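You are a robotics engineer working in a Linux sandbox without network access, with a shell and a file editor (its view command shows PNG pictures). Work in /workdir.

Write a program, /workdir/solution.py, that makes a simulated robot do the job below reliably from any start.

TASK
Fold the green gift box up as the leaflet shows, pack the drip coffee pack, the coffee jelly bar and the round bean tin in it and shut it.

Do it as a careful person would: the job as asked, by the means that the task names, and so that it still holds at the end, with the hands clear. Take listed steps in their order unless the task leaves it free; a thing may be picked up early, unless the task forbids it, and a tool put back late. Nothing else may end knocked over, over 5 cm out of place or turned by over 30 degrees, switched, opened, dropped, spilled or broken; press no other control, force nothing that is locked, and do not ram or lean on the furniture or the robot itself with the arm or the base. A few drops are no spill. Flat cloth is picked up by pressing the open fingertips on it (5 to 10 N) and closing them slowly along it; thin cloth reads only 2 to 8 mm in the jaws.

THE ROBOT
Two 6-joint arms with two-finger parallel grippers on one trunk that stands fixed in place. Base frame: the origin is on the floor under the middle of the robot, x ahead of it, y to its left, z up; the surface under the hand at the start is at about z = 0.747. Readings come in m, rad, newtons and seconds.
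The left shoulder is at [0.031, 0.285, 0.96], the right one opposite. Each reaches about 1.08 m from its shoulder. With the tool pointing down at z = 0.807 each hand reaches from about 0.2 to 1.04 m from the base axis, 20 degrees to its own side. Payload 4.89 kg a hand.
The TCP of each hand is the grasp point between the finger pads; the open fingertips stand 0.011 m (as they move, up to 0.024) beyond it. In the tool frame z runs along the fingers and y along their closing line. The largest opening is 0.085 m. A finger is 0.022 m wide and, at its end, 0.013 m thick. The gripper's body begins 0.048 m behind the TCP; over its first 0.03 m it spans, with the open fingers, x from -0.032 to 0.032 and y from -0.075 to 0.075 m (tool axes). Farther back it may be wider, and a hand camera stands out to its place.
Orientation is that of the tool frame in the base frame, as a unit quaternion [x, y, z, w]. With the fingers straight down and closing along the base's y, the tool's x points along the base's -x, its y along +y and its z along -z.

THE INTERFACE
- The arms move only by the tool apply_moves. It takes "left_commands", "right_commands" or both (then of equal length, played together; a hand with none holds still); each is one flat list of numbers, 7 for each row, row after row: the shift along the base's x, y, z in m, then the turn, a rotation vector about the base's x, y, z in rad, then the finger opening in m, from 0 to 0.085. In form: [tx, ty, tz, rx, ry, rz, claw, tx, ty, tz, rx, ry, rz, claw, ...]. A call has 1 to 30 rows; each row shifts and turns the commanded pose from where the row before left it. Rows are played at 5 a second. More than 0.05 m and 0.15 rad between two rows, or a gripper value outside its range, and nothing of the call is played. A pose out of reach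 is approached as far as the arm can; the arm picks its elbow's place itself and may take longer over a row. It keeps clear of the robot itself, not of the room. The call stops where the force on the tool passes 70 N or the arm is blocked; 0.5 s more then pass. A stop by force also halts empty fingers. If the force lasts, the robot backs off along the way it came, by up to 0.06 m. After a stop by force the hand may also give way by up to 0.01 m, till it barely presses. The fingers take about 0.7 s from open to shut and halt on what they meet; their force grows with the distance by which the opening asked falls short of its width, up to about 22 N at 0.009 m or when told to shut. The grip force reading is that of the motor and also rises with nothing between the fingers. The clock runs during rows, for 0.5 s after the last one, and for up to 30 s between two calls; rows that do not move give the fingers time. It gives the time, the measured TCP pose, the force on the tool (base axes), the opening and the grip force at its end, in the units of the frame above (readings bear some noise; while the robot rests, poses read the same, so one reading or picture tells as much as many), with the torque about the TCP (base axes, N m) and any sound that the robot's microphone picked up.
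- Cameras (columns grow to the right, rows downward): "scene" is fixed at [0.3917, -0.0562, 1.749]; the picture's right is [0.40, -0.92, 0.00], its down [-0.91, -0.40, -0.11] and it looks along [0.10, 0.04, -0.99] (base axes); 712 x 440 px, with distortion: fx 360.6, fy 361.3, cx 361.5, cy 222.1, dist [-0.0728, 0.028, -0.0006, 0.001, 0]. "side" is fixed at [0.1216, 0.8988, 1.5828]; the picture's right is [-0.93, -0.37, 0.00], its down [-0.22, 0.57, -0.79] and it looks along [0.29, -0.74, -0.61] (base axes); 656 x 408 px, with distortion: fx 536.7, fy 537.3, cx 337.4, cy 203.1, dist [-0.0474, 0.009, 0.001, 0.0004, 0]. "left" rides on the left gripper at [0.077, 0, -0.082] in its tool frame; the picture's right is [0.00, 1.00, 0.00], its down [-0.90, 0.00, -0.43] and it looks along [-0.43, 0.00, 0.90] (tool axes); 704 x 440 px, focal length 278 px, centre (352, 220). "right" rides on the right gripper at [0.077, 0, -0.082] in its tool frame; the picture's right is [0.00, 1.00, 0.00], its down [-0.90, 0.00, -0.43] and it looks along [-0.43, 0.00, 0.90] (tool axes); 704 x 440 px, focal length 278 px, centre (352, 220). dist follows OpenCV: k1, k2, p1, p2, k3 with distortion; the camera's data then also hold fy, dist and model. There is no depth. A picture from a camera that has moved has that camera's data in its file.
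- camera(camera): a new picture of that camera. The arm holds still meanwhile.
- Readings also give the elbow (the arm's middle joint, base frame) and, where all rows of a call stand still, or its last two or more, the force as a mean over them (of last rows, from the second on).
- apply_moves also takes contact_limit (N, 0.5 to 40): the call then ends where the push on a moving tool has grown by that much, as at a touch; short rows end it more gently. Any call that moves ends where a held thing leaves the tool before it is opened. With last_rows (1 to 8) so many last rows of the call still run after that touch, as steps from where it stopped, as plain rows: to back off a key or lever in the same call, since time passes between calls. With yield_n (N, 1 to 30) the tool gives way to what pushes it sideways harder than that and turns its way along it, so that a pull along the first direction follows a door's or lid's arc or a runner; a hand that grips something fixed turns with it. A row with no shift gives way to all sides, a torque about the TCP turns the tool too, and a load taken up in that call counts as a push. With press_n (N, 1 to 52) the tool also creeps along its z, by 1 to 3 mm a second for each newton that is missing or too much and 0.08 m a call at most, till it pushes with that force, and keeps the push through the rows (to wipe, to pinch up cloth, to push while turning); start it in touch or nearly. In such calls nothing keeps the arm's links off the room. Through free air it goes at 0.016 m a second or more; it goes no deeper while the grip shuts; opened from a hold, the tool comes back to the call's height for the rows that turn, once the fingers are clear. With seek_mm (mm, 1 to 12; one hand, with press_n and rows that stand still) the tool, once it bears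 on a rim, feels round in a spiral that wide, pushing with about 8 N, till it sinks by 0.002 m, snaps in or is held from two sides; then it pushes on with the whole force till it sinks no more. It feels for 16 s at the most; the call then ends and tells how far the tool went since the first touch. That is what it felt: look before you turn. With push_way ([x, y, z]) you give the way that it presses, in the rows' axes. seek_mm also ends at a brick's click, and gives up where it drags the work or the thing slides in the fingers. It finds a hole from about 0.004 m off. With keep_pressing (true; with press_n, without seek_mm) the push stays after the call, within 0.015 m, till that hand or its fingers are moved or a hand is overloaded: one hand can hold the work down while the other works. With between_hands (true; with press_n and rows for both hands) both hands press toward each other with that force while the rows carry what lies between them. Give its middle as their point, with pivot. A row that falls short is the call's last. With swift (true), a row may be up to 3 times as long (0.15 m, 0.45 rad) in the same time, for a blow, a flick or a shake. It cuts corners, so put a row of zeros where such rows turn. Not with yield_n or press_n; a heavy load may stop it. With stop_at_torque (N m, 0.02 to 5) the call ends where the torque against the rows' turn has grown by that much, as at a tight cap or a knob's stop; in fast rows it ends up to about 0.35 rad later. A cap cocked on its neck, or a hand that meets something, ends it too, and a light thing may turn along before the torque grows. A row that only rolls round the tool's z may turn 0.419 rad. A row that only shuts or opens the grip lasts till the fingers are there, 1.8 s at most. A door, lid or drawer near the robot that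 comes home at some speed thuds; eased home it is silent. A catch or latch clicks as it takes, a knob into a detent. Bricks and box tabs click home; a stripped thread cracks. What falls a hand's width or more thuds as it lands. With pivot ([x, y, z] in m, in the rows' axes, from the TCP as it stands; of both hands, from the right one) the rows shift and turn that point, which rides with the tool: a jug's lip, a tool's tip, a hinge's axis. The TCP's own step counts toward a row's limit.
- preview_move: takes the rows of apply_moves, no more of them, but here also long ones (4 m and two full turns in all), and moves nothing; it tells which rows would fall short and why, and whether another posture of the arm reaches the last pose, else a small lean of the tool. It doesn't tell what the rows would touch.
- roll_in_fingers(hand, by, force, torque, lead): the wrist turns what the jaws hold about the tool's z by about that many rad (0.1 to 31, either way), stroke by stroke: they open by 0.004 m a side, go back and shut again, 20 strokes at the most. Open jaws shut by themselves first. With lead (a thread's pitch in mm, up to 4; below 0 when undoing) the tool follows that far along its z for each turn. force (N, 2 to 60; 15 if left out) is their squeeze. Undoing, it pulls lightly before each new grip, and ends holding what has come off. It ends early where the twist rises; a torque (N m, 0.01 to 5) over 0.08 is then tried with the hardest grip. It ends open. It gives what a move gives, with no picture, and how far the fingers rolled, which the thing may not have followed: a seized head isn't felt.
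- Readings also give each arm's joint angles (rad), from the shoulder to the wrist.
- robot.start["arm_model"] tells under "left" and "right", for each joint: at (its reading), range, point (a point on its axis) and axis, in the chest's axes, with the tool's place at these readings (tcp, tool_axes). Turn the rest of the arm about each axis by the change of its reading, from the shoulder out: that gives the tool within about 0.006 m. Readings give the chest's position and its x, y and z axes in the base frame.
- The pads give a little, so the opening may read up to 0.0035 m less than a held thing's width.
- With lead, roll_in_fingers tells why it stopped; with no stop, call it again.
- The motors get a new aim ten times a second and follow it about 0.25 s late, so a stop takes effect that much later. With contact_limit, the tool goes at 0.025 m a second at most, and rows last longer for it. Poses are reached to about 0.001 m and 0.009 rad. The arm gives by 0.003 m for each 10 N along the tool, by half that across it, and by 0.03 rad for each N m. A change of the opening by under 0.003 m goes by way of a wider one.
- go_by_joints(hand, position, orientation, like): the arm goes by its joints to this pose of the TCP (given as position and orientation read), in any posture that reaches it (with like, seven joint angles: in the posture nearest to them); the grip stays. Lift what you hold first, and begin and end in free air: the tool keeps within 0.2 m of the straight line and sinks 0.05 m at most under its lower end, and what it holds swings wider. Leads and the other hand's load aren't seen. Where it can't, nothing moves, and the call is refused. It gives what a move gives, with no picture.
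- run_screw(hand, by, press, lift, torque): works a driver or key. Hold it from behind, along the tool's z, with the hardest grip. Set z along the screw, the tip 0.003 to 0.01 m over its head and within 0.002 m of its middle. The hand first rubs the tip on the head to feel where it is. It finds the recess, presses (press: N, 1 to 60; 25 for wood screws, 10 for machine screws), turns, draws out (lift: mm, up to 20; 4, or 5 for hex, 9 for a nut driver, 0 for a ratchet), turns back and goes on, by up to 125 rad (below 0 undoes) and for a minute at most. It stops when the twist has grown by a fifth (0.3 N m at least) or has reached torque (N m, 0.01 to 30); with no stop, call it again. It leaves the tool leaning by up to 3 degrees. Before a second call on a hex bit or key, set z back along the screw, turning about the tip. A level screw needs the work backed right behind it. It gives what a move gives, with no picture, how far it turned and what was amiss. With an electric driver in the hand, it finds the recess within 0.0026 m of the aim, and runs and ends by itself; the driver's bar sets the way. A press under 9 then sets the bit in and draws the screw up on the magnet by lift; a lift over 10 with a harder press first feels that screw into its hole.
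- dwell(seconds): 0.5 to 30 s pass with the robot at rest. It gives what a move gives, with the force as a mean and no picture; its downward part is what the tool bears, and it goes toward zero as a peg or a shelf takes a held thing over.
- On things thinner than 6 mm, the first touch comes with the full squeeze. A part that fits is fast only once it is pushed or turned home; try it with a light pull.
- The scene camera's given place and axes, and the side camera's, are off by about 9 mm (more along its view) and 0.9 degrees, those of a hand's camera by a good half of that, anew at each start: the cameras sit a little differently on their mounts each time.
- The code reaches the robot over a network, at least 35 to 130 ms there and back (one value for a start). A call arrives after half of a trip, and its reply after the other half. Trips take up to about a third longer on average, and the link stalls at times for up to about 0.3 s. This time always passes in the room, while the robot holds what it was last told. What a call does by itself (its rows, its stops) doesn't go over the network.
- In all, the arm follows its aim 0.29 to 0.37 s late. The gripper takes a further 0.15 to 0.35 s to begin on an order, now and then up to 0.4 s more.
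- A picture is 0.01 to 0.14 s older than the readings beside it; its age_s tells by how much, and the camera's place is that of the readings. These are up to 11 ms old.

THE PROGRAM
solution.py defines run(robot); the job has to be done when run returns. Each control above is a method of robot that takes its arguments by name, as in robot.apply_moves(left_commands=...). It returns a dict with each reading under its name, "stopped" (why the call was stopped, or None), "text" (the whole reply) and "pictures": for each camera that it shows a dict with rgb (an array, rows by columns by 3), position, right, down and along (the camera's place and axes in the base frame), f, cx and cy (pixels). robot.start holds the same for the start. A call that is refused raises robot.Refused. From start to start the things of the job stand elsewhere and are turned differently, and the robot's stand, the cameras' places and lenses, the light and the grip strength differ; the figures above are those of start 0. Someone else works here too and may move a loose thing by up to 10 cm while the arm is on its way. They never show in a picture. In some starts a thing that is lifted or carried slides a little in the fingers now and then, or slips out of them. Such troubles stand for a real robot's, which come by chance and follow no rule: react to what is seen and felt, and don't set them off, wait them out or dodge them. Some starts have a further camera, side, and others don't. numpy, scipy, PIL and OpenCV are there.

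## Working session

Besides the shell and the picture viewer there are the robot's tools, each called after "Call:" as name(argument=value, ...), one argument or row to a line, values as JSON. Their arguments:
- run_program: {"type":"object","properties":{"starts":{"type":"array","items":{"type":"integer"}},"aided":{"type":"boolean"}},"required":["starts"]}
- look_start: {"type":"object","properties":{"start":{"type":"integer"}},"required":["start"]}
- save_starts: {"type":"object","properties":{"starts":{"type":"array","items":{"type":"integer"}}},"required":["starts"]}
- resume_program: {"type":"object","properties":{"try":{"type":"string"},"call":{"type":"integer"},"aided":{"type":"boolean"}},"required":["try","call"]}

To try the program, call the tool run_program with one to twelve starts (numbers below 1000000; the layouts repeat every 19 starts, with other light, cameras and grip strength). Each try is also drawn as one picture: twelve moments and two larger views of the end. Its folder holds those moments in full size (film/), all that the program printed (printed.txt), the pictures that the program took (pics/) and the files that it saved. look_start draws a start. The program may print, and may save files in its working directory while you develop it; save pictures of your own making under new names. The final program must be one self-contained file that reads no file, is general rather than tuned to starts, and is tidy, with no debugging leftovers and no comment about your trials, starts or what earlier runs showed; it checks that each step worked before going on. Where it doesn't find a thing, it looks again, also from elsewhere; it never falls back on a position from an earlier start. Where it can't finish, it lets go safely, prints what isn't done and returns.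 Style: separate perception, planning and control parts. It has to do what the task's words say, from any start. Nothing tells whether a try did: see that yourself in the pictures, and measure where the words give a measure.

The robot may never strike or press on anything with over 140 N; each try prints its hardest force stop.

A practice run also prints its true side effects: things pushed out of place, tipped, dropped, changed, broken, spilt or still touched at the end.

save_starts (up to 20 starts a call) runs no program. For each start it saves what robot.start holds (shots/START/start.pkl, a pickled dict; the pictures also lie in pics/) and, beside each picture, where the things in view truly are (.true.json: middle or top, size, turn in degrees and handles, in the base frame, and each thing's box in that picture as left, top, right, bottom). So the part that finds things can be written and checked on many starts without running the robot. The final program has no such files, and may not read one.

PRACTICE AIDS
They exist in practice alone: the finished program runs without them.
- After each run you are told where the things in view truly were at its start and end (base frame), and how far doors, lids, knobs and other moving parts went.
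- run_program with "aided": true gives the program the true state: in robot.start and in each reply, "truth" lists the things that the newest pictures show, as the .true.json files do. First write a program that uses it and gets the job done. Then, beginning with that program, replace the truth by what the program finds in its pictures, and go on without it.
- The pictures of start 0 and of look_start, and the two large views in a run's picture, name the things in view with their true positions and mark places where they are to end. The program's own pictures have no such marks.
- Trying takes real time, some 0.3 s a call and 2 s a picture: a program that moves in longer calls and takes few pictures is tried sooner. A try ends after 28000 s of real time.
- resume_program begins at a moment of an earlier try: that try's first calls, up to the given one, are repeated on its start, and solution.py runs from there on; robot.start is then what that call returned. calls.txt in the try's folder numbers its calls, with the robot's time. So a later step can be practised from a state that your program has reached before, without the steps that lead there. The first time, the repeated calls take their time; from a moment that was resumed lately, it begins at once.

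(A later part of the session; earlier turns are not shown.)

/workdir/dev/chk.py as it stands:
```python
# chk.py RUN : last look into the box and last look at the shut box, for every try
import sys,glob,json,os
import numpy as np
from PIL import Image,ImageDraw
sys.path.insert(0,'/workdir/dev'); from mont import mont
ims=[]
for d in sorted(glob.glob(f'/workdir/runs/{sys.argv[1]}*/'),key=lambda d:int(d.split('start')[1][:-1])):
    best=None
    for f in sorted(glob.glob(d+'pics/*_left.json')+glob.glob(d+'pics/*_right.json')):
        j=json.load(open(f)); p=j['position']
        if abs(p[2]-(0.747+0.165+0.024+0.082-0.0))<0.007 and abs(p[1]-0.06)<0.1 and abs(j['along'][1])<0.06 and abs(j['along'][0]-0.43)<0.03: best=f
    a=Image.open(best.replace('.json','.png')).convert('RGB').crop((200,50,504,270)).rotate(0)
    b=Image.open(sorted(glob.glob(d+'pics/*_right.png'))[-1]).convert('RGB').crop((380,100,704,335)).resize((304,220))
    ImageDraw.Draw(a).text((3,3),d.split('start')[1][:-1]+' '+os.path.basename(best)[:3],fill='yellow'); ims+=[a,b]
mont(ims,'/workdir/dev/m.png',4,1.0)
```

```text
truly, at the end (base frame, m): green gift box middle [0.616, 0.064, 0.748], turned -94.0 degrees; drip coffee pack middle [0.626, 0.116, 0.76], turned -6.0 degrees; green gift box inside top [0.62, 0.064, 0.749], turned -94.0 degrees; coffee jelly bar middle [0.608, 0.005, 0.759], turned 172.0 degrees; round bean tin middle [0.615, 0.056, 0.76], turned 149.0 degrees; green gift box right wall top middle [0.609, -0.024, 0.812], turned to 88.8 degrees (shut 90.0, open 0.0); green gift box left wall top middle [0.623, 0.153, 0.812], turned to 88.2 degrees (shut 90.0, open 0.0); green gift box right lid wing middle [0.61, -0.018, 0.788], turned to 89.0 degrees (shut 90.0, open 0.0); green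 gift box right outer wall middle [0.609, -0.026, 0.78], turned to 89.6 degrees (shut 90.0, open 0.0); green gift box left lid wing middle [0.623, 0.147, 0.788], turned to 89.0 degrees (shut 90.0, open 0.0); green gift box right inner wall middle [0.609, -0.021, 0.781], turned to 90.6 degrees (shut 90.0, open 0.0); green gift box right back ear middle [0.64, -0.026, 0.779], turned to 89.5 degrees (shut 90.0, open 0.0); green gift box left outer wall middle [0.623, 0.155, 0.78], turned to 89.6 degrees (shut 90.0, open 0.0); green gift box left front ear middle [0.591, 0.155, 0.779], turned to 89.5 degrees (shut 90.0, open 0.0); green gift box left inner wall middle [0.623, 0.15, 0.781], turned to 91.1 degrees (shut 90.0, open 0.0); green gift box right front ear middle [0.577, -0.021, 0.779], turned to 89.5 degrees (shut 90.0, open 0.0)
truly, parts that move: green gift box right inner wall turns from 90 (shut) to 0 (open) degrees: 0 at the start, 0 to 107.9 on the way, 90.6 at the end; green gift box left front ear turns from 90 (shut) to 0 (open) degrees: -0 at the start, -0 to 135.2 on the way, 89.5 at the end; green gift box left inner wall turns from 90 (shut) to 0 (open) degrees: 0 at the start, 0 to 101.1 on the way, 91.1 at the end; green gift box right wall top turns from 90 (shut) to 0 (open) degrees: 0 at the start, 0 to 99.4 on the way, 88.8 at the end; green gift box left wall top turns from 90 (shut) to 0 (open) degrees: 0 at the start, -0.4 to 102.7 on the way, 88.2 at the end; green gift box left outer wall turns from 90 (shut) to 0 (open) degrees: -0 at the start, -0.5 to 90.7 on the way, 89.6 at the end; green gift box right outer wall turns from 90 (shut) to 0 (open) degrees: -0 at the start, -0.4 to 91.4 on the way, 89.6 at the end; green gift box right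 back ear turns from 90 (shut) to 0 (open) degrees: 0 at the start, 0 to 140.7 on the way, 89.5 at the end
Trouble: stopped in row 10 (left hand): the held thing left the tool.
The box is folded, packed and shut.

start 393: the program ran to its end; ended at 805 s after 512 calls; force stops 0; side effects: none; picture: runs/107_start393/film.png
truly, at the start (base frame, m): green gift box middle [0.715, 0.079, 0.748], turned -129.0 degrees; drip coffee pack middle [0.646, 0.267, 0.758], turned -55.0 degrees; green gift box inside top [0.718, 0.076, 0.749], turned -129.0 degrees; coffee jelly bar middle [0.861, 0.333, 0.757], turned -118.0 degrees; round bean tin middle [0.728, -0.373, 0.758], turned -95.0 degrees; green gift box right lid wing middle [0.786, -0.114, 0.748], turned to 0.0 degrees (shut 90.0, open 0.0); green gift box right back ear middle [0.712, -0.064, 0.748], turned to 0.0 degrees (shut 90.0, open 0.0); green gift box right inner wall middle [0.596, -0.071, 0.748], turned to 0.0 degrees (shut 90.0, open 0.0); green gift box right wall top middle [0.617, -0.045, 0.748], turned to 0.0 degrees (shut 90.0, open 0.0); green gift box right outer wall middle [0.638, -0.018, 0.748], turned to -0.0 degrees (shut 90.0, open 0.0); green gift box front wall middle [0.646, 0.133, 0.748], turned to 0.0 degrees (shut 90.0, open 0.0); green gift box lid middle [0.852, -0.03, 0.748], turned to -0.0 degrees (shut 90.0, open 0.0); green gift box right front ear middle [0.577, 0.044, 0.748], turned to -0.0 degrees (shut 90.0, open 0.0); green gift box left front ear middle [0.718, 0.221, 0.748], turned to -0.0 degrees (shut 90.0, open 0.0); green gift box back wall middle [0.784, 0.024, 0.748], turned to -0.0 degrees (shut 90.0, open 0.0); green gift box tuck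 flap middle [0.917, -0.082, 0.748], turned to -0.0 degrees (shut 90.0, open 0.0)
truly, at the end (base frame, m): green gift box middle [0.643, 0.072, 0.748], turned -93.0 degrees; drip coffee pack middle [0.647, 0.123, 0.76], turned -2.0 degrees; coffee jelly bar middle [0.639, 0.013, 0.759], turned 176.0 degrees; green gift box left wall top middle [0.648, 0.16, 0.812], turned to 88.5 degrees (shut 90.0, open 0.0); green gift box right wall top middle [0.639, -0.017, 0.812], turned to 89.0 degrees (shut 90.0, open 0.0); green gift box left lid wing middle [0.646, 0.154, 0.788], turned to 89.0 degrees (shut 90.0, open 0.0); green gift box right lid wing middle [0.638, -0.011, 0.788], turned to 89.0 degrees (shut 90.0, open 0.0); green gift box left outer wall middle [0.648, 0.162, 0.78], turned to 89.6 degrees (shut 90.0, open 0.0); green gift box right outer wall middle [0.639, -0.019, 0.78], turned to 89.6 degrees (shut 90.0, open 0.0); green gift box left inner wall middle [0.648, 0.157, 0.781], turned to 90.9 degrees (shut 90.0, open 0.0); green gift box left front ear middle [0.616, 0.162, 0.779], turned to 89.5 degrees (shut 90.0, open 0.0); green gift box right inner wall middle [0.639, -0.014, 0.781], turned to 90.4 degrees (shut 90.0, open 0.0); green gift box right front ear middle [0.607, -0.015, 0.779], turned to 89.5 degrees (shut 90.0, open 0.0); green gift box lid middle [0.643, 0.072, 0.812], turned to 88.5 degrees (shut 90.0, open 0.0); green gift box tuck flap middle [0.589, 0.074, 0.784], turned to 91.1 degrees (shut 90.0, open 0.0); green gift box front wall middle [0.587, 0.074, 0.78], turned to 88.7 degrees (shut 90.0, open 0.0)
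truly, parts that move: green gift box right lid wing turns from 90 (shut) to 0 (open) degrees: 0 at the start, -8.7 to 94.4 on the way, 89 at the end; green gift box right back ear turns from 90 (shut) to 0 (open) degrees: 0 at the start, 0 to 139.7 on the way, 89.5 at the end; green gift box right inner wall turns from 90 (shut) to 0 (open) degrees: 0 at the start, 0 to 96 on the way, 90.4 at the end; green gift box right wall top turns from 90 (shut) to 0 (open) degrees: 0 at the start, -0.4 to 103.2 on the way, 89 at the end; green gift box right outer wall turns from 90 (shut) to 0 (open) degrees: -0 at the start, -0.5 to 90.7 on the way, 89.6 at the end; green gift box front wall turns from 90 (shut) to 0 (open) degrees: 0 at the start, -25.6 to 137 on the way, 88.7 at the end; green gift box lid turns from 90 (shut) to 0 (open) degrees: -0 at the start, -6.9 to 88.5 on the way, 88.5 at the end; green gift box right front ear turns from 90 (shut) to 0 (open) degrees: -0 at the start, -0.1 to 134.7 on the way, 89.5 at the end
Trouble: the right wall did not stay up.
The box is folded, packed and shut.

start 394: the program ran to its end; ended at 798 s after 497 calls; force stops 0; side effects: none; picture: runs/107_start394/film.png
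truly, at the start (base frame, m): green gift box middle [0.748, -0.01, 0.748], turned -36.0 degrees; drip coffee pack middle [0.669, 0.207, 0.758], turned 22.0 degrees; green gift box inside top [0.75, -0.007, 0.749], turned -36.0 degrees; coffee jelly bar middle [0.822, 0.326, 0.757], turned -119.0 degrees; round bean tin middle [0.707, -0.296, 0.758], turned -104.0 degrees; green gift box front wall middle [0.696, -0.081, 0.748], turned to 0.0 degrees (shut 90.0, open 0.0); green gift box right front ear middle [0.788, -0.147, 0.748], turned to -0.0 degrees (shut 90.0, open 0.0); green gift box left inner wall middle [0.593, 0.102, 0.748], turned to -0.0 degrees (shut 90.0, open 0.0); green gift box left wall top middle [0.621, 0.082, 0.748], turned to -0.0 degrees (shut 90.0, open 0.0); green gift box left front ear middle [0.605, -0.013, 0.748], turned to -0.0 degrees (shut 90.0, open 0.0); green gift box left outer wall middle [0.648, 0.062, 0.748], turned to -0.0 degrees (shut 90.0, open 0.0); green gift box left back ear middle [0.707, 0.126, 0.748], turned to 0.0 degrees (shut 90.0, open 0.0); green gift box right outer wall middle [0.847, -0.083, 0.748], turned to -0.0 degrees (shut 90.0, open 0.0); green gift box right wall top middle [0.874, -0.103, 0.748], turned to 0.0 degrees (shut 90.0, open 0.0); green gift box left lid wing middle [0.765, 0.194, 0.748], turned to 0.0 degrees (shut 90.0, open 0.0); green gift box right inner wall middle [0.902, -0.123, 0.748], turned to 0.0 degrees (shut 90.0, open 0.0)
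truly, at the end (base frame, m): green gift box middle [0.659, 0.07, 0.748], turned -90.0 degrees; drip coffee pack middle [0.663, 0.121, 0.76], turned 0.0 degrees; green gift box inside top [0.663, 0.07, 0.749], turned -90.0 degrees; coffee jelly bar middle [0.661, 0.01, 0.759], turned -180.0 degrees; round bean tin middle [0.66, 0.061, 0.76], turned -105.0 degrees; green gift box left wall top middle [0.658, 0.158, 0.812], turned to 88.3 degrees (shut 90.0, open 0.0); green gift box right wall top middle [0.66, -0.019, 0.812], turned to 88.2 degrees (shut 90.0, open 0.0); green gift box left lid wing middle [0.659, 0.153, 0.788], turned to 89.0 degrees (shut 90.0, open 0.0); green gift box right lid wing middle [0.66, -0.013, 0.788], turned to 89.0 degrees (shut 90.0, open 0.0); green gift box left outer wall middle [0.658, 0.161, 0.78], turned to 89.6 degrees (shut 90.0, open 0.0); green gift box right outer wall middle [0.66, -0.021, 0.78], turned to 89.6 degrees (shut 90.0, open 0.0); green gift box left inner wall middle [0.658, 0.155, 0.781], turned to 91.1 degrees (shut 90.0, open 0.0); green gift box right inner wall middle [0.66, -0.016, 0.781], turned to 91.1 degrees (shut 90.0, open 0.0); green gift box right front ear middle [0.628, -0.019, 0.779], turned to 89.5 degrees (shut 90.0, open 0.0); green gift box left front ear middle [0.626, 0.158, 0.779], turned to 89.5 degrees (shut 90.0, open 0.0); green gift box left back ear middle [0.69, 0.158, 0.778], turned to 89.5 degrees (shut 90.0, open 0.0)
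truly, parts that move: green gift box front wall turns from 90 (shut) to 0 (open) degrees: 0 at the start, -25.6 to 136.3 on the way, 88.8 at the end; green gift box right front ear turns from 90 (shut) to 0 (open) degrees: -0 at the start, -0 to 135.2 on the way, 89.5 at the end; green gift box left inner wall turns from 90 (shut) to 0 (open) degrees: -0 at the start, -0 to 94.5 on the way, 91.1 at the end; green gift box left wall top turns from 90 (shut) to 0 (open) degrees: -0 at the start, -0.1 to 102.9 on the way, 88.3 at the end; green gift box left front ear turns from 90 (shut) to 0 (open) degrees: -0 at the start, -0 to 134.3 on the way, 89.5 at the end; green gift box left outer wall turns from 90 (shut) to 0 (open) degrees: -0 at the start, -0 to 90.6 on the way, 89.6 at the end; green gift box left back ear turns from 90 (shut) to 0 (open) degrees: 0 at the start, 0 to 138.2 on the way, 89.5 at the end; green gift box right outer wall turns from 90 (shut) to 0 (open) degrees: -0 at the start, -0.1 to 91.6 on the way, 89.6 at the end
The box is folded, packed and shut.

start 395: the program ran to its end; ended at 837 s after 536 calls; force stops 0; side effects: none; picture: runs/107_start395/film.png
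truly, at the start (base frame, m): green gift box middle [0.583, 0.046, 0.748], turned -78.0 degrees; drip coffee pack middle [0.548, 0.461, 0.758], turned -125.0 degrees; green gift box inside top [0.587, 0.047, 0.749], turned -78.0 degrees; coffee jelly bar middle [0.465, 0.262, 0.757], turned -102.0 degrees; round bean tin middle [0.531, -0.242, 0.758], turned 24.0 degrees; green gift box right front ear middle [0.521, -0.082, 0.748], turned to -0.0 degrees (shut 90.0, open 0.0); green gift box right outer wall middle [0.608, -0.074, 0.748], turned to -0.0 degrees (shut 90.0, open 0.0); green gift box right wall top middle [0.615, -0.108, 0.748], turned to 0.0 degrees (shut 90.0, open 0.0); green gift box right inner wall middle [0.622, -0.141, 0.748], turned to 0.0 degrees (shut 90.0, open 0.0); green gift box front wall middle [0.497, 0.028, 0.748], turned to 0.0 degrees (shut 90.0, open 0.0); green gift box right back ear middle [0.691, -0.047, 0.748], turned to 0.0 degrees (shut 90.0, open 0.0); green gift box back wall middle [0.669, 0.064, 0.748], turned to -0.0 degrees (shut 90.0, open 0.0); green gift box right lid wing middle [0.777, -0.023, 0.748], turned to 0.0 degrees (shut 90.0, open 0.0); green gift box left front ear middle [0.475, 0.14, 0.748], turned to -0.0 degrees (shut 90.0, open 0.0); green gift box left outer wall middle [0.558, 0.167, 0.748], turned to -0.0 degrees (shut 90.0, open 0.0); green gift box left inner wall middle [0.544, 0.233, 0.748], turned to 0.0 degrees (shut 90.0, open 0.0)
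truly, at the end (base frame, m): green gift box middle [0.605, 0.065, 0.748], turned -94.0 degrees; drip coffee pack middle [0.611, 0.117, 0.76], turned 175.0 degrees; green gift box inside top [0.609, 0.064, 0.749], turned -94.0 degrees; coffee jelly bar middle [0.607, 0.006, 0.759], turned 176.0 degrees; round bean tin middle [0.601, 0.056, 0.76], turned 24.0 degrees; green gift box right wall top middle [0.598, -0.024, 0.812], turned to 88.3 degrees (shut 90.0, open 0.0); green gift box left wall top middle [0.611, 0.153, 0.812], turned to 88.5 degrees (shut 90.0, open 0.0); green gift box right lid wing middle [0.597, -0.018, 0.788], turned to 89.0 degrees (shut 90.0, open 0.0); green gift box left lid wing middle [0.609, 0.148, 0.788], turned to 89.0 degrees (shut 90.0, open 0.0); green gift box right outer wall middle [0.598, -0.026, 0.78], turned to 89.6 degrees (shut 90.0, open 0.0); green gift box left outer wall middle [0.611, 0.156, 0.78], turned to 89.6 degrees (shut 90.0, open 0.0); green gift box right inner wall middle [0.598, -0.021, 0.781], turned to 91.0 degrees (shut 90.0, open 0.0); green gift box right back ear middle [0.629, -0.026, 0.778], turned to 89.5 degrees (shut 90.0, open 0.0); green gift box left inner wall middle [0.611, 0.15, 0.781], turned to 90.9 degrees (shut 90.0, open 0.0); green gift box left front ear middle [0.58, 0.155, 0.779], turned to 89.5 degrees (shut 90.0, open 0.0); green gift box right front ear middle [0.566, -0.021, 0.779], turned to 89.5 degrees (shut 90.0, open 0.0)
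truly, parts that move: green gift box right front ear turns from 90 (shut) to 0 (open) degrees: -0 at the start, -0 to 134.8 on the way, 89.5 at the end; green gift box right outer wall turns from 90 (shut) to 0 (open) degrees: -0 at the start, -0 to 91.2 on the way, 89.6 at the end; green gift box right wall top turns from 90 (shut) to 0 (open) degrees: 0 at the start, -0.1 to 103.4 on the way, 88.3 at the end; green gift box right inner wall turns from 90 (shut) to 0 (open) degrees: 0 at the start, -0.1 to 107.3 on the way, 91 at the end; green gift box front wall turns from 90 (shut) to 0 (open) degrees: 0 at the start, -25.9 to 136.6 on the way, 89.3 at the end; green gift box right back ear turns from 90 (shut) to 0 (open) degrees: 0 at the start, 0 to 139.7 on the way, 89.5 at the end; green gift box back wall turns from 90 (shut) to 0 (open) degrees: -0 at the start, -0 to 133 on the way, 91.1 at the end; green gift box right lid wing turns from 90 (shut) to 0 (open) degrees: 0 at the start, -9 to 94.8 on the way, 89 at the end
The box is folded, packed and shut.

start 396: the program ran to its end; ended at 873 s after 559 calls; force stops 0; side effects: none; picture: runs/107_start396/film.png
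truly, at the start (base frame, m): green gift box middle [0.596, 0.024, 0.748], turned -112.0 degrees; drip coffee pack middle [0.554, 0.315, 0.758], turned -90.0 degrees; green gift box inside top [0.6, 0.022, 0.749], turned -112.0 degrees; coffee jelly bar middle [0.682, 0.266, 0.758], turned -71.0 degrees; round bean tin middle [0.526, -0.252, 0.758], turned -167.0 degrees; green gift box right lid wing middle [0.72, -0.141, 0.748], turned to 0.0 degrees (shut 90.0, open 0.0); green gift box right back ear middle [0.634, -0.114, 0.748], turned to 0.0 degrees (shut 90.0, open 0.0); green gift box right inner wall middle [0.525, -0.154, 0.748], turned to 0.0 degrees (shut 90.0, open 0.0); green gift box right wall top middle [0.538, -0.122, 0.748], turned to 0.0 degrees (shut 90.0, open 0.0); green gift box right outer wall middle [0.55, -0.09, 0.748], turned to -0.0 degrees (shut 90.0, open 0.0); green gift box left inner wall middle [0.668, 0.201, 0.748], turned to -0.0 degrees (shut 90.0, open 0.0); green gift box left wall top middle [0.655, 0.17, 0.748], turned to -0.0 degrees (shut 90.0, open 0.0); green gift box lid middle [0.759, -0.042, 0.748], turned to -0.0 degrees (shut 90.0, open 0.0); green gift box back wall middle [0.678, -0.009, 0.748], turned to -0.0 degrees (shut 90.0, open 0.0); green gift box left outer wall middle [0.642, 0.138, 0.748], turned to -0.0 degrees (shut 90.0, open 0.0); green gift box left front ear middle [0.559, 0.161, 0.748], turned to -0.0 degrees (shut 90.0, open 0.0)
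truly, at the end (base frame, m): green gift box middle [0.596, 0.065, 0.748], turned -94.0 degrees; drip coffee pack middle [0.602, 0.116, 0.76], turned 176.0 degrees; green gift box inside top [0.6, 0.065, 0.749], turned -94.0 degrees; coffee jelly bar middle [0.593, 0.003, 0.759], turned -4.0 degrees; round bean tin middle [0.594, 0.056, 0.76], turned -173.0 degrees; green gift box right wall top middle [0.59, -0.023, 0.812], turned to 89.6 degrees (shut 90.0, open 0.0); green gift box left wall top middle [0.602, 0.154, 0.812], turned to 88.6 degrees (shut 90.0, open 0.0); green gift box right lid wing middle [0.593, -0.018, 0.788], turned to 89.0 degrees (shut 90.0, open 0.0); green gift box left lid wing middle [0.604, 0.148, 0.788], turned to 89.0 degrees (shut 90.0, open 0.0); green gift box right outer wall middle [0.59, -0.026, 0.78], turned to 89.6 degrees (shut 90.0, open 0.0); green gift box left outer wall middle [0.602, 0.156, 0.78], turned to 89.6 degrees (shut 90.0, open 0.0); green gift box right back ear middle [0.622, -0.026, 0.779], turned to 89.5 degrees (shut 90.0, open 0.0); green gift box right inner wall middle [0.59, -0.021, 0.781], turned to 89.7 degrees (shut 90.0, open 0.0); green gift box left inner wall middle [0.602, 0.151, 0.781], turned to 90.8 degrees (shut 90.0, open 0.0); green gift box left front ear middle [0.571, 0.156, 0.778], turned to 89.5 degrees (shut 90.0, open 0.0); green gift box left back ear middle [0.634, 0.151, 0.779], turned to 89.5 degrees (shut 90.0, open 0.0)
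truly, parts that move: green gift box right lid wing turns from 90 (shut) to 0 (open) degrees: 0 at the start, -8.8 to 97.2 on the way, 89 at the end; green gift box right back ear turns from 90 (shut) to 0 (open) degrees: 0 at the start, 0 to 136.4 on the way, 89.5 at the end; green gift box right inner wall turns from 90 (shut) to 0 (open) degrees: 0 at the start, 0 to 94.5 on the way, 89.7 at the end; green gift box right wall top turns from 90 (shut) to 0 (open) degrees: 0 at the start, 0 to 103.3 on the way, 89.6 at the end; green gift box right outer wall turns from 90 (shut) to 0 (open) degrees: -0 at the start, -0.2 to 90.4 on the way, 89.6 at the end; green gift box left inner wall turns from 90 (shut) to 0 (open) degrees: -0 at the start, -0 to 107 on the way, 90.8 at the end; green gift box left wall top turns from 90 (shut) to 0 (open) degrees: -0 at the start, -0.2 to 103.7 on the way, 88.6 at the end; green gift box lid turns from 90 (shut) to 0 (open) degrees: -0 at the start, -6.6 to 92.4 on the way, 92.4 at the end
Trouble: stopped in row 12 (left hand): the held thing left the tool.
The box is folded, packed and shut.

start 397: the program ran to its end; ended at 835 s after 536 calls; force stops 0; side effects: none; picture: runs/107_start397/film.png
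truly, at the start (base frame, m): green gift box middle [0.613, 0.08, 0.748], turned -75.0 degrees; drip coffee pack middle [0.589, 0.318, 0.76], turned -12.0 degrees; green gift box inside top [0.617, 0.081, 0.749], turned -75.0 degrees; coffee jelly bar middle [0.783, 0.147, 0.759], turned -175.0 degrees; round bean tin middle [0.597, -0.225, 0.758], turned 21.0 degrees; green gift box left inner wall middle [0.563, 0.264, 0.748], turned to -0.0 degrees (shut 90.0, open 0.0); green gift box left wall top middle [0.572, 0.232, 0.748], turned to -0.0 degrees (shut 90.0, open 0.0); green gift box left outer wall middle [0.581, 0.199, 0.748], turned to 0.0 degrees (shut 90.0, open 0.0); green gift box left front ear middle [0.5, 0.167, 0.748], turned to -0.0 degrees (shut 90.0, open 0.0); green gift box left back ear middle [0.667, 0.212, 0.748], turned to 0.0 degrees (shut 90.0, open 0.0); green gift box right inner wall middle [0.663, -0.105, 0.748], turned to -0.0 degrees (shut 90.0, open 0.0); green gift box front wall middle [0.528, 0.057, 0.748], turned to -0.0 degrees (shut 90.0, open 0.0); green gift box right wall top middle [0.654, -0.072, 0.748], turned to -0.0 degrees (shut 90.0, open 0.0); green gift box left lid wing middle [0.755, 0.228, 0.748], turned to 0.0 degrees (shut 90.0, open 0.0); green gift box back wall middle [0.698, 0.103, 0.748], turned to 0.0 degrees (shut 90.0, open 0.0); green gift box right front ear middle [0.559, -0.052, 0.748], turned to -0.0 degrees (shut 90.0, open 0.0)
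truly, at the end (base frame, m): green gift box middle [0.602, 0.066, 0.748], turned -95.0 degrees; drip coffee pack middle [0.609, 0.117, 0.76], turned -6.0 degrees; green gift box inside top [0.606, 0.066, 0.749], turned -95.0 degrees; coffee jelly bar middle [0.6, 0.006, 0.759], turned 175.0 degrees; round bean tin middle [0.602, 0.054, 0.76], turned 17.0 degrees; green gift box right wall top middle [0.594, -0.022, 0.812], turned to 88.5 degrees (shut 90.0, open 0.0); green gift box left wall top middle [0.61, 0.154, 0.812], turned to 88.5 degrees (shut 90.0, open 0.0); green gift box right lid wing middle [0.594, -0.016, 0.787], turned to 89.0 degrees (shut 90.0, open 0.0); green gift box left lid wing middle [0.61, 0.149, 0.787], turned to 89.0 degrees (shut 90.0, open 0.0); green gift box right outer wall middle [0.593, -0.025, 0.78], turned to 89.6 degrees (shut 90.0, open 0.0); green gift box left outer wall middle [0.61, 0.157, 0.78], turned to 89.6 degrees (shut 90.0, open 0.0); green gift box right inner wall middle [0.594, -0.019, 0.781], turned to 90.9 degrees (shut 90.0, open 0.0); green gift box right back ear middle [0.624, -0.025, 0.778], turned to 89.5 degrees (shut 90.0, open 0.0); green gift box left front ear middle [0.579, 0.157, 0.778], turned to 89.5 degrees (shut 90.0, open 0.0); green gift box left inner wall middle [0.61, 0.152, 0.781], turned to 90.9 degrees (shut 90.0, open 0.0); green gift box right front ear middle [0.562, -0.019, 0.778], turned to 89.5 degrees (shut 90.0, open 0.0)
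truly, parts that move: green gift box left inner wall turns from 90 (shut) to 0 (open) degrees: -0 at the start, -0 to 96 on the way, 90.9 at the end; green gift box left wall top turns from 90 (shut) to 0 (open) degrees: -0 at the start, -0.3 to 102.5 on the way, 88.5 at the end; green gift box left outer wall turns from 90 (shut) to 0 (open) degrees: 0 at the start, 0 to 91.9 on the way, 89.6 at the end; green gift box left front ear turns from 90 (shut) to 0 (open) degrees: -0 at the start, -0 to 134.1 on the way, 89.5 at the end; green gift box left back ear turns from 90 (shut) to 0 (open) degrees: 0 at the start, 0 to 138.9 on the way, 89.5 at the end; green gift box right inner wall turns from 90 (shut) to 0 (open) degrees: -0 at the start, -0 to 96.7 on the way, 90.9 at the end; green gift box front wall turns from 90 (shut) to 0 (open) degrees: -0 at the start, -24.9 to 136.5 on the way, 89.8 at the end; green gift box right wall top turns from 90 (shut) to 0 (open) degrees: -0 at the start, -0 to 102 on the way, 88.5 at the end
The box is folded, packed and shut.

start 398: the program ran to its end; ended at 912 s after 628 calls; force stops 0; side effects: none; picture: runs/107_start398/film.png
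truly, at the start (base frame, m): green gift box middle [0.549, 0.041, 0.748], turned -150.0 degrees; drip coffee pack middle [0.638, 0.278, 0.758], turned 162.0 degrees; green gift box inside top [0.551, 0.038, 0.749], turned -150.0 degrees; coffee jelly bar middle [0.491, 0.367, 0.757], turned 136.0 degrees; round bean tin middle [0.599, -0.309, 0.758], turned 116.0 degrees; green gift box left front ear middle [0.602, 0.173, 0.748], turned to -0.0 degrees (shut 90.0, open 0.0); green gift box right lid wing middle [0.546, -0.164, 0.748], turned to 0.0 degrees (shut 90.0, open 0.0); green gift box right back ear middle [0.495, -0.09, 0.748], turned to 0.0 degrees (shut 90.0, open 0.0); green gift box front wall middle [0.504, 0.117, 0.748], turned to 0.0 degrees (shut 90.0, open 0.0); green gift box lid middle [0.637, -0.109, 0.748], turned to -0.0 degrees (shut 90.0, open 0.0); green gift box left wall top middle [0.684, 0.121, 0.748], turned to 0.0 degrees (shut 90.0, open 0.0); green gift box left inner wall middle [0.713, 0.138, 0.748], turned to 0.0 degrees (shut 90.0, open 0.0); green gift box left outer wall middle [0.655, 0.104, 0.748], turned to -0.0 degrees (shut 90.0, open 0.0); green gift box back wall middle [0.593, -0.034, 0.748], turned to -0.0 degrees (shut 90.0, open 0.0); green gift box tuck flap middle [0.68, -0.181, 0.748], turned to -0.0 degrees (shut 90.0, open 0.0); green gift box right outer wall middle [0.443, -0.021, 0.748], turned to -0.0 degrees (shut 90.0, open 0.0)
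truly, at the end (base frame, m): green gift box middle [0.6, 0.062, 0.748], turned -94.0 degrees; drip coffee pack middle [0.606, 0.106, 0.76], turned 175.0 degrees; green gift box inside top [0.604, 0.062, 0.749], turned -94.0 degrees; round bean tin middle [0.601, 0.052, 0.76], turned 23.0 degrees; green gift box left wall top middle [0.607, 0.151, 0.812], turned to 88.9 degrees (shut 90.0, open 0.0); green gift box right wall top middle [0.594, -0.027, 0.812], turned to 88.7 degrees (shut 90.0, open 0.0); green gift box left lid wing middle [0.606, 0.145, 0.789], turned to 89.0 degrees (shut 90.0, open 0.0); green gift box right lid wing middle [0.595, -0.021, 0.789], turned to 89.0 degrees (shut 90.0, open 0.0); green gift box left outer wall middle [0.607, 0.153, 0.78], turned to 89.6 degrees (shut 90.0, open 0.0); green gift box right outer wall middle [0.594, -0.029, 0.78], turned to 89.6 degrees (shut 90.0, open 0.0); green gift box left inner wall middle [0.606, 0.148, 0.781], turned to 90.5 degrees (shut 90.0, open 0.0); green gift box left front ear middle [0.575, 0.153, 0.779], turned to 89.5 degrees (shut 90.0, open 0.0); green gift box right inner wall middle [0.594, -0.024, 0.781], turned to 90.6 degrees (shut 90.0, open 0.0); green gift box right back ear middle [0.626, -0.029, 0.779], turned to 89.5 degrees (shut 90.0, open 0.0); green gift box left back ear middle [0.638, 0.148, 0.779], turned to 89.5 degrees (shut 90.0, open 0.0); green gift box right front ear middle [0.563, -0.024, 0.779], turned to 89.5 degrees (shut 90.0, open 0.0)
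truly, parts that move: green gift box left front ear turns from 90 (shut) to 0 (open) degrees: -0 at the start, -0 to 135.5 on the way, 89.5 at the end; green gift box right lid wing turns from 90 (shut) to 0 (open) degrees: 0 at the start, -9.6 to 92.9 on the way, 89 at the end; green gift box right back ear turns from 90 (shut) to 0 (open) degrees: 0 at the start, 0 to 136.9 on the way, 89.5 at the end; green gift box front wall turns from 90 (shut) to 0 (open) degrees: 0 at the start, -25.1 to 136.4 on the way, 89.4 at the end; green gift box lid turns from 90 (shut) to 0 (open) degrees: -0 at the start, -8 to 89.3 on the way, 89.2 at the end; green gift box left wall top turns from 90 (shut) to 0 (open) degrees: 0 at the start, 0 to 103.7 on the way, 88.9 at the end; green gift box left inner wall turns from 90 (shut) to 0 (open) degrees: 0 at the start, 0 to 103.1 on the way, 90.5 at the end; green gift box left outer wall turns from 90 (shut) to 0 (open) degrees: -0 at the start, -0 to 90.5 on the way, 89.6 at the end
Trouble: stopped in row 8 (left hand): the held thing left the tool.
Trouble: stopped in row 4 (left hand): the held thing left the tool.
Trouble: stopped in row 8 (right hand): the held thing left the tool.
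The box is folded, packed and shut.
```

```bash
cd /workdir && cmp solution.py dev/final_107.py && echo same && python3 dev/chk.py 107 && wc -l solution.py && cat runs/107_start390/printed.txt && grep -n -i "stop" runs/107_start390/calls.txt | head -40
```

```text
same
1846 solution.py
Trouble: the coffee jelly bar is not in the fingers.
Trouble: stopped in row 6 (left hand): the force on the tool passed its limit at 70 N (the readings are from after the stop).
The box is folded, packed and shut.
```

View /workdir/dev/m.png

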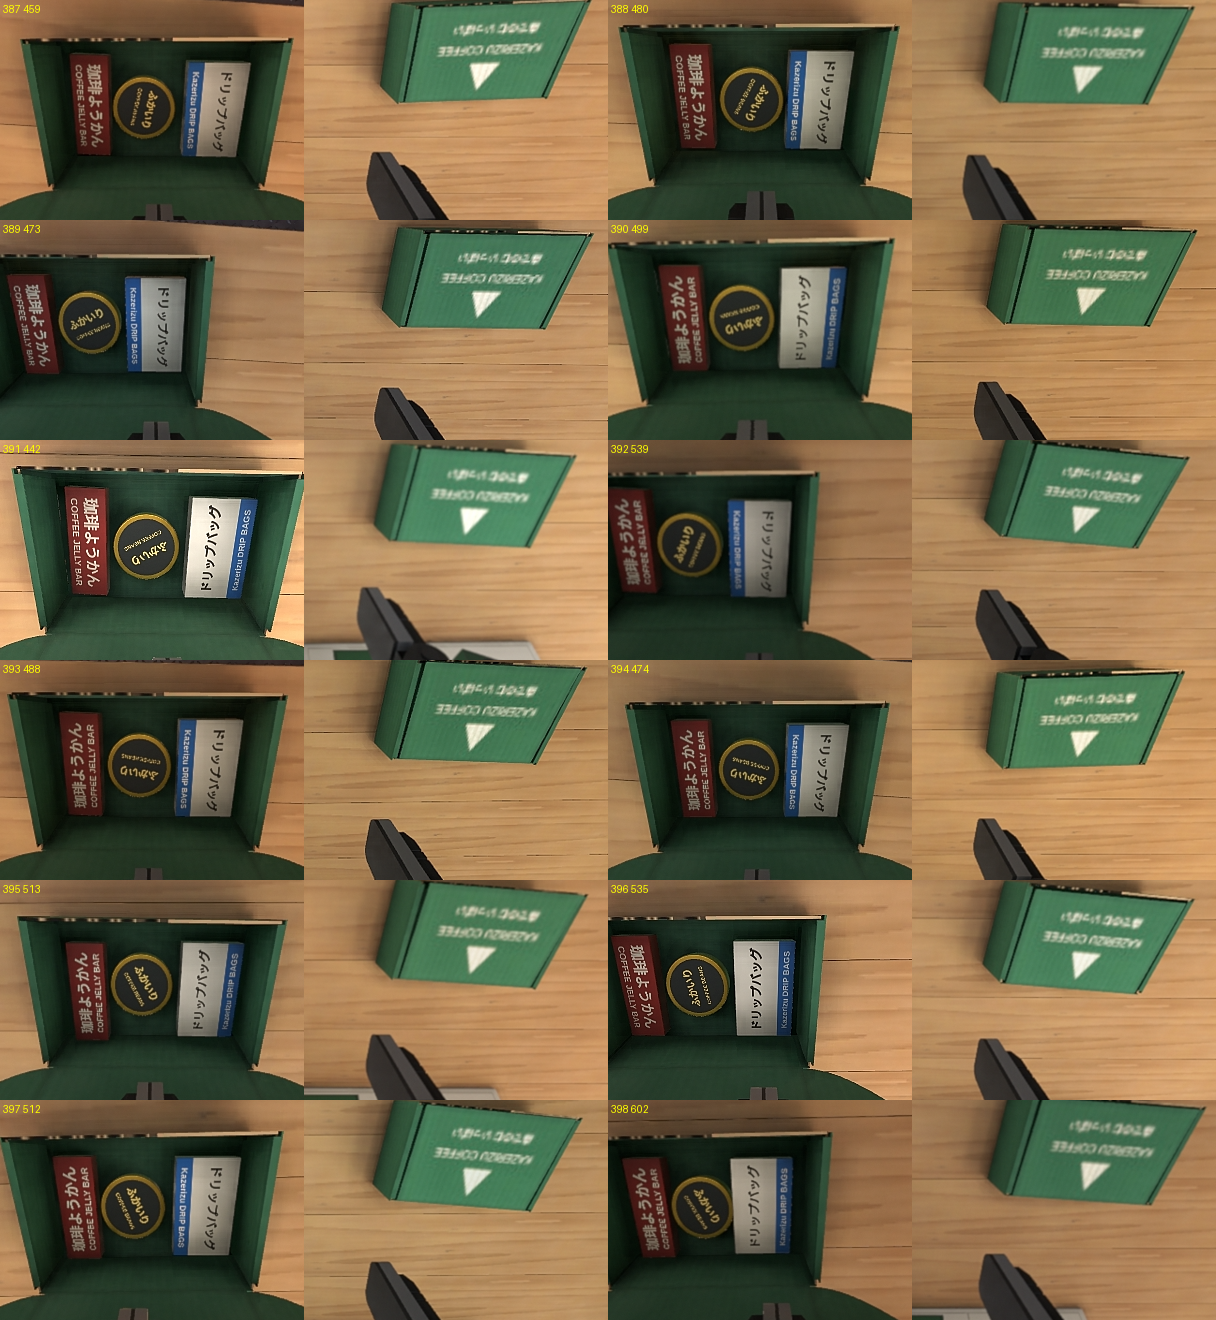

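```bash
cd /workdir && ls runs/107_start390 && ls runs/107_start390/pics | head -100 && wc -l runs/107_start390/calls.txt && head -c 1500 runs/107_start390/calls.txt
```

```text
calls.txt
film
film.png
pics
printed.txt
solution.py
000_left.json
000_left.png
000_right.json
000_right.png
000_scene.json
000_scene.png
000_side.json
000_side.png
002_left.json
002_left.png
003_right.json
003_right.png
006_left.json
006_left.png
008_right.json
008_right.png
009_left.json
009_left.png
012_right.json
012_right.png
014_scene.json
014_scene.png
015_right.json
015_right.png
016_left.json
016_left.png
017_side.json
017_side.png
018_scene.json
018_scene.png
019_left.json
019_left.png
020_right.json
020_right.png
022_left.json
022_left.png
025_left.json
025_left.png
035_scene.json
035_scene.png
036_left.json
036_left.png
037_right.json
037_right.png
038_scene.json
038_scene.png
039_left.json
039_left.png
040_right.json
040_right.png
042_left.json
042_left.png
045_left.json
045_left.png
059_scene.json
059_scene.png
060_left.json
060_left.png
061_right.json
061_right.png
062_scene.json
062_scene.png
063_left.json
063_left.png
064_right.json
064_right.png
066_left.json
066_left.png
069_left.json
069_left.png
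083_scene.json
083_scene.png
084_left.json
084_left.png
085_right.json
085_right.png
086_scene.json
086_scene.png
087_left.json
087_left.png
088_right.json
088_right.png
090_scene.json
090_scene.png
091_left.json
091_left.png
092_right.json
092_right.png
109_scene.json
109_scene.png
110_left.json
110_left.png
111_right.json
111_right.png
113_scene.json
113_scene.png
114_left.json
114_left.png
115_right.json
115_right.png
522 runs/107_start390/calls.txt
1 3.5 s apply_moves
2 3.6 s camera
3 3.8 s camera
4 7.8 s apply_moves
5 7.9 s camera
6 11.2 s apply_moves
7 11.3 s camera
8 11.4 s camera
9 16.4 s apply_moves
10 16.5 s camera
11 19.1 s apply_moves
12 19.2 s camera
13 19.3 s camera
14 19.4 s camera
15 19.6 s camera
16 23.8 s camera
17 23.9 s camera
18 24.1 s camera
19 27.4 s apply_moves
20 27.5 s camera
21 29.1 s apply_moves
22 29.2 s camera
23 30.7 s apply_moves
24 32.5 s apply_moves
25 34.8 s apply_moves
26 36.0 s apply_moves
27 37.0 s go_by_joints
28 38.7 s apply_moves
29 40.3 s apply_moves
30 40.4 s camera
31 40.5 s camera
32 40.6 s camera
33 41.7 s camera
34 41.8 s camera
35 41.9 s camera
36 45.4 s apply_moves
37 45.6 s camera
38 47.3 s apply_moves
39 47.3 s camera
40 49.4 s apply_moves
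41 51.2 s apply_moves
42 53.4 s apply_moves
43 54.5 s apply_moves
44 55.5 s apply_moves
45 58.5 s apply_moves
46 60.7 s apply_moves
47 61.9 s apply_moves
48 63.1 s apply_moves
49 65.0 s apply_moves
50 65.1 s camera
51 65.3 s camera
52 65.4 s camera
53 66.5 s camera
54 66.6 s camera
55 66.7 s camera
56 71.2 s apply_moves
57 71.4 s camera
58 72.9 s apply_moves
59 73.0 s camera
60 74.3 s apply_moves
61 76.1 s apply_moves
62 78.3 s apply_moves
63 79.5 s apply_moves
64 82.5 s apply_moves
65 85.5 s apply_moves
66 87.6 s apply_moves
67 88.9 s apply_moves
68 90.1 s apply_moves
69 92.0 s apply_moves
70 92.1 s camera
71 92.3 s camera
72 92.4 s camera
73 93.3 s camera
74 93.4 s camera
75 93.5 s camera
76 97.5 s apply_moves
77 97.6 s camera
78 97.8 s
```

```bash
cd /workdir && cat dev/mm.py && cat src/*.py | wc -l && ls src && sed -n 1,140p runs/107_start390/calls.txt | awk '{printf "%s:%s:%s  ", $1,$2,substr($4,1,5)} END {print ""}'; sed -n 141,522p runs/107_start390/calls.txt | awk '{printf "%s:%s:%s  ", $1,$2,substr($4,1,3)} END {print ""}'
```

```text
import sys,glob,os
from PIL import Image,ImageDraw
sys.path.insert(0,'/workdir/dev'); from mont import mont
run,a,b,cams,cols=sys.argv[1],int(sys.argv[2]),int(sys.argv[3]),sys.argv[4].split(','),int(sys.argv[5])
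fs=sorted(glob.glob(f'/workdir/runs/{run}/pics/*.png'))
fs=[f for f in fs if a<=int(os.path.basename(f)[:3])<=b and any(c in os.path.basename(f) for c in cams)]
ims=[]
for f in fs:
    im=Image.open(f).convert('RGB').resize((352,220)); ImageDraw.Draw(im).text((3,3),os.path.basename(f),fill='yellow'); ims.append(im)
mont(ims,'/workdir/dev/m2.png',cols,1.0); print(len(ims))
1846
00_head.py
10_model.py
20_vision.py
30_plan.py
40_control.py
50_job.py
60_run.py
1:3.5:apply  2:3.6:camer  3:3.8:camer  4:7.8:apply  5:7.9:camer  6:11.2:apply  7:11.3:camer  8:11.4:camer  9:16.4:apply  10:16.5:camer  11:19.1:apply  12:19.2:camer  13:19.3:camer  14:19.4:camer  15:19.6:camer  16:23.8:camer  17:23.9:camer  18:24.1:camer  19:27.4:apply  20:27.5:camer  21:29.1:apply  22:29.2:camer  23:30.7:apply  24:32.5:apply  25:34.8:apply  26:36.0:apply  27:37.0:go_by  28:38.7:apply  29:40.3:apply  30:40.4:camer  31:40.5:camer  32:40.6:camer  33:41.7:camer  34:41.8:camer  35:41.9:camer  36:45.4:apply  37:45.6:camer  38:47.3:apply  39:47.3:camer  40:49.4:apply  41:51.2:apply  42:53.4:apply  43:54.5:apply  44:55.5:apply  45:58.5:apply  46:60.7:apply  47:61.9:apply  48:63.1:apply  49:65.0:apply  50:65.1:camer  51:65.3:camer  52:65.4:camer  53:66.5:camer  54:66.6:camer  55:66.7:camer  56:71.2:apply  57:71.4:camer  58:72.9:apply  59:73.0:camer  60:74.3:apply  61:76.1:apply  62:78.3:apply  63:79.5:apply  64:82.5:apply  65:85.5:apply  66:87.6:apply  67:88.9:apply  68:90.1:apply  69:92.0:apply  70:92.1:camer  71:92.3:camer  72:92.4:camer  73:93.3:camer  74:93.4:camer  75:93.5:camer  76:97.5:apply  77:97.6:camer  78:97.8:camer  79:97.9:camer  80:100.0:apply  81:101.0:apply  82:103.1:apply  83:104.3:apply  84:107.3:apply  85:109.0:apply  86:110.2:apply  87:111.2:go_by  88:113.0:apply  89:114.2:apply  90:115.1:go_by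  91:117.0:apply  92:119.0:apply  93:119.1:camer  94:119.2:camer  95:119.3:camer  96:122.5:apply  97:122.5:camer  98:122.7:camer  99:122.8:camer  100:124.8:apply  101:125.8:apply  102:128.0:apply  103:129.2:apply  104:132.1:apply  105:134.5:apply  106:139.1:dwell  107:140.3:apply  108:141.2:apply  109:142.2:go_by  110:142.3:camer  111:142.4:camer  112:142.5:camer  113:144.5:apply  114:145.5:apply  115:147.7:apply  116:149.1:apply  117:152.0:apply  118:155.7:apply  119:160.2:dwell  120:161.4:apply  121:162.4:apply  122:163.6:go_by  123:163.7:camer  124:163.8:camer  125:163.9:camer  126:165.7:apply  127:166.7:apply  128:168.8:apply  129:172.0:apply  130:175.6:dwell  131:177.7:apply  132:178.7:apply  133:179.6:go_by  134:181.0:apply  135:183.6:apply  136:183.7:camer  137:183.8:camer  138:184.0:camer  139:186.8:apply  140:190.1:apply  
141:190.2:cam  142:190.4:cam  143:190.5:cam  144:193.0:app  145:195.3:app  146:196.7:app  147:196.8:cam  148:196.9:cam  149:197.0:cam  150:200.6:app  151:202.7:app  152:203.9:app  153:205.1:app  154:208.3:app  155:210.6:app  156:210.6:cam  157:210.8:cam  158:210.9:cam  159:215.9:app  160:216.0:cam  161:216.2:cam  162:216.3:cam  163:218.8:app  164:221.3:app  165:222.7:app  166:222.8:cam  167:222.9:cam  168:223.1:cam  169:227.5:app  170:228.8:app  171:229.8:app  172:232.0:app  173:236.5:app  174:246.1:dwe  175:248.2:app  176:249.2:app  177:250.2:go_  178:252.8:app  179:256.2:app  180:258.4:app  181:258.5:cam  182:258.6:cam  183:258.8:cam  184:262.2:app  185:271.8:dwe  186:274.2:app  187:277.1:app  188:278.3:app  189:279.4:app  190:282.6:app  191:282.7:cam  192:282.9:cam  193:283.0:cam  194:288.3:app  195:288.4:cam  196:288.6:cam  197:288.7:cam  198:291.3:app  199:293.4:app  200:294.4:app  201:294.5:cam  202:294.6:cam  203:294.8:cam  204:297.4:app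  205:299.5:app  206:301.9:app  207:309.5:dwe  208:311.3:app  209:315.3:app  210:319.0:app  211:326.6:dwe  212:328.6:app  213:329.8:app  214:331.5:app  215:331.6:cam  216:331.8:cam  217:331.9:cam  218:335.3:app  219:336.5:app  220:337.7:app  221:340.8:app  222:344.4:app  223:344.5:cam  224:344.6:cam  225:344.8:cam  226:346.9:app  227:349.1:app  228:350.1:app  229:350.1:cam  230:350.3:cam  231:350.4:cam  232:353.1:app  233:356.2:app  234:358.6:app  235:366.1:dwe  236:368.8:app  237:372.8:app  238:376.6:app  239:384.2:dwe  240:386.4:app  241:387.5:app  242:389.4:app  243:389.5:cam  244:389.6:cam  245:389.8:cam  246:392.1:app  247:392.2:cam  248:392.4:cam  249:392.5:cam  250:397.3:app  251:398.6:app  252:400.1:app  253:401.4:app  254:404.2:app  255:409.8:dwe  256:412.2:app  257:415.6:app  258:415.7:cam  259:415.9:cam  260:416.0:cam  261:419.2:app  262:420.4:app  263:421.5:app  264:424.7:app  265:428.3:app  266:428.4:cam  267:428.5:cam  268:428.7:cam  269:431.4:app  270:433.6:app  271:434.5:app  272:434.6:cam  273:434.8:cam  274:434.9:cam  275:439.7:app  276:440.7:app  277:442.2:app  278:443.2:app  279:446.0:app  280:451.6:dwe  281:453.9:app  282:457.3:app  283:457.4:cam  284:457.6:cam  285:457.7:cam  286:459.8:app  287:459.9:cam  288:460.1:cam  289:460.2:cam  290:465.4:app  291:466.3:app  292:468.5:app  293:470.5:app  294:472.4:app  295:474.4:app  296:477.0:app  297:479.3:app  298:480.5:app  299:481.6:app  300:484.8:app  301:486.6:app  302:490.5:app  303:492.1:app  304:493.4:app  305:494.4:app  306:495.9:app  307:497.9:app  308:498.8:app  309:500.6:app  310:501.9:app  311:503.3:app  312:504.9:app  313:506.1:app  314:508.2:app  315:509.2:app  316:510.1:go_  317:511.3:app  318:512.3:go_  319:513.6:app  320:516.8:app  321:516.9:cam  322:517.0:cam  323:517.1:cam  324:522.3:app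  325:522.4:cam  326:522.5:cam  327:522.6:cam  328:524.9:app  329:527.2:app  330:528.2:app  331:528.3:cam  332:528.5:cam  333:528.7:cam  334:531.9:app  335:535.9:app  336:538.3:app  337:539.6:app  338:540.5:app  339:542.8:app  340:544.7:app  341:546.3:app  342:549.2:app  343:550.5:app  344:551.9:app  345:553.5:app  346:554.6:app  347:556.8:app  348:557.8:app  349:558.8:go_  350:560.9:app  351:562.1:app  352:563.2:app  353:566.4:app  354:568.4:app  355:568.5:cam  356:568.6:cam  357:568.8:cam  358:572.4:app  359:572.5:cam  360:572.7:cam  361:572.8:cam  362:575.9:app  363:576.0:cam  364:576.1:cam  365:576.3:cam  366:578.5:app  367:578.6:cam  368:580.3:app  369:580.4:cam  370:582.4:app  371:584.2:app  372:586.2:app  373:587.4:app  374:589.5:app  375:589.6:cam  376:589.9:cam  377:590.1:cam  378:593.4:app  379:597.6:app  380:599.8:app  381:601.0:app  382:602.1:app  383:603.5:app  384:603.6:cam  385:603.8:cam  386:603.9:cam  387:607.2:app  388:608.6:app  389:611.6:app  390:613.0:app  391:614.3:app  392:614.5:cam  393:614.6:cam  394:614.7:cam  395:617.6:app  396:620.8:app  397:620.8:cam  398:621.0:cam  399:621.1:cam  400:625.3:app  401:625.3:cam  402:625.5:cam  403:625.6:cam  404:628.0:app  405:628.1:cam  406:629.8:app  407:630.0:cam  408:631.4:app  409:633.2:app  410:635.4:app  411:636.5:app  412:639.1:app  413:639.2:cam  414:639.3:cam  415:639.4:cam  416:642.8:app  417:647.0:app  418:648.9:app  419:650.1:app  420:651.3:app  421:652.6:app  422:652.7:cam  423:652.9:cam  424:653.0:cam  425:656.5:app  426:657.8:app  427:660.8:app  428:662.1:app  429:663.5:app  430:663.6:cam  431:663.8:cam  432:663.9:cam  433:667.6:app  434:670.4:app  435:670.5:cam  436:670.7:cam  437:670.8:cam  438:673.8:app  439:673.9:cam  440:674.1:cam  441:674.2:cam  442:676.7:app  443:676.8:cam  444:678.3:app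  445:678.4:cam  446:679.8:app  447:681.5:app  448:684.4:app  449:685.6:app  450:688.3:app  451:688.4:cam  452:688.6:cam  453:688.7:cam  454:691.9:app  455:695.2:app  456:696.9:app  457:698.1:app  458:699.3:app  459:700.5:app  460:700.5:cam  461:700.7:cam  462:701.0:cam  463:704.0:app  464:706.2:app  465:706.4:cam  466:706.5:cam  467:706.7:cam  468:710.1:app  469:713.9:app  470:714.0:cam  471:714.1:cam  472:714.3:cam  473:716.7:app  474:718.3:app  475:722.5:app  476:724.7:app  477:727.9:app  478:736.5:dwe  479:738.5:app  480:739.9:app  481:740.9:app  482:742.9:app  483:743.0:cam  484:743.1:cam  485:743.2:cam  486:749.0:app  487:750.8:app  488:752.9:app  489:754.3:app  490:755.3:app  491:757.2:app  492:757.5:cam  493:757.6:cam  494:757.8:cam  495:763.1:app  496:765.9:app  497:773.5:dwe  498:774.7:app  499:776.7:app  500:779.6:app  501:783.4:app  502:783.4:cam  503:783.6:cam  504:783.7:cam  505:791.7:app  506:793.0:app  507:801.6:dwe  508:802.8:app  509:806.0:app  510:809.6:dwe  511:809.7:cam  512:809.8:cam  513:810.0:cam  514:815.6:app  515:817.2:app  516:822.9:dwe  517:825.2:app  518:828.7:app  519:831.0:app  520:833.0:app  521:834.2:app  522:836.4:app  
```

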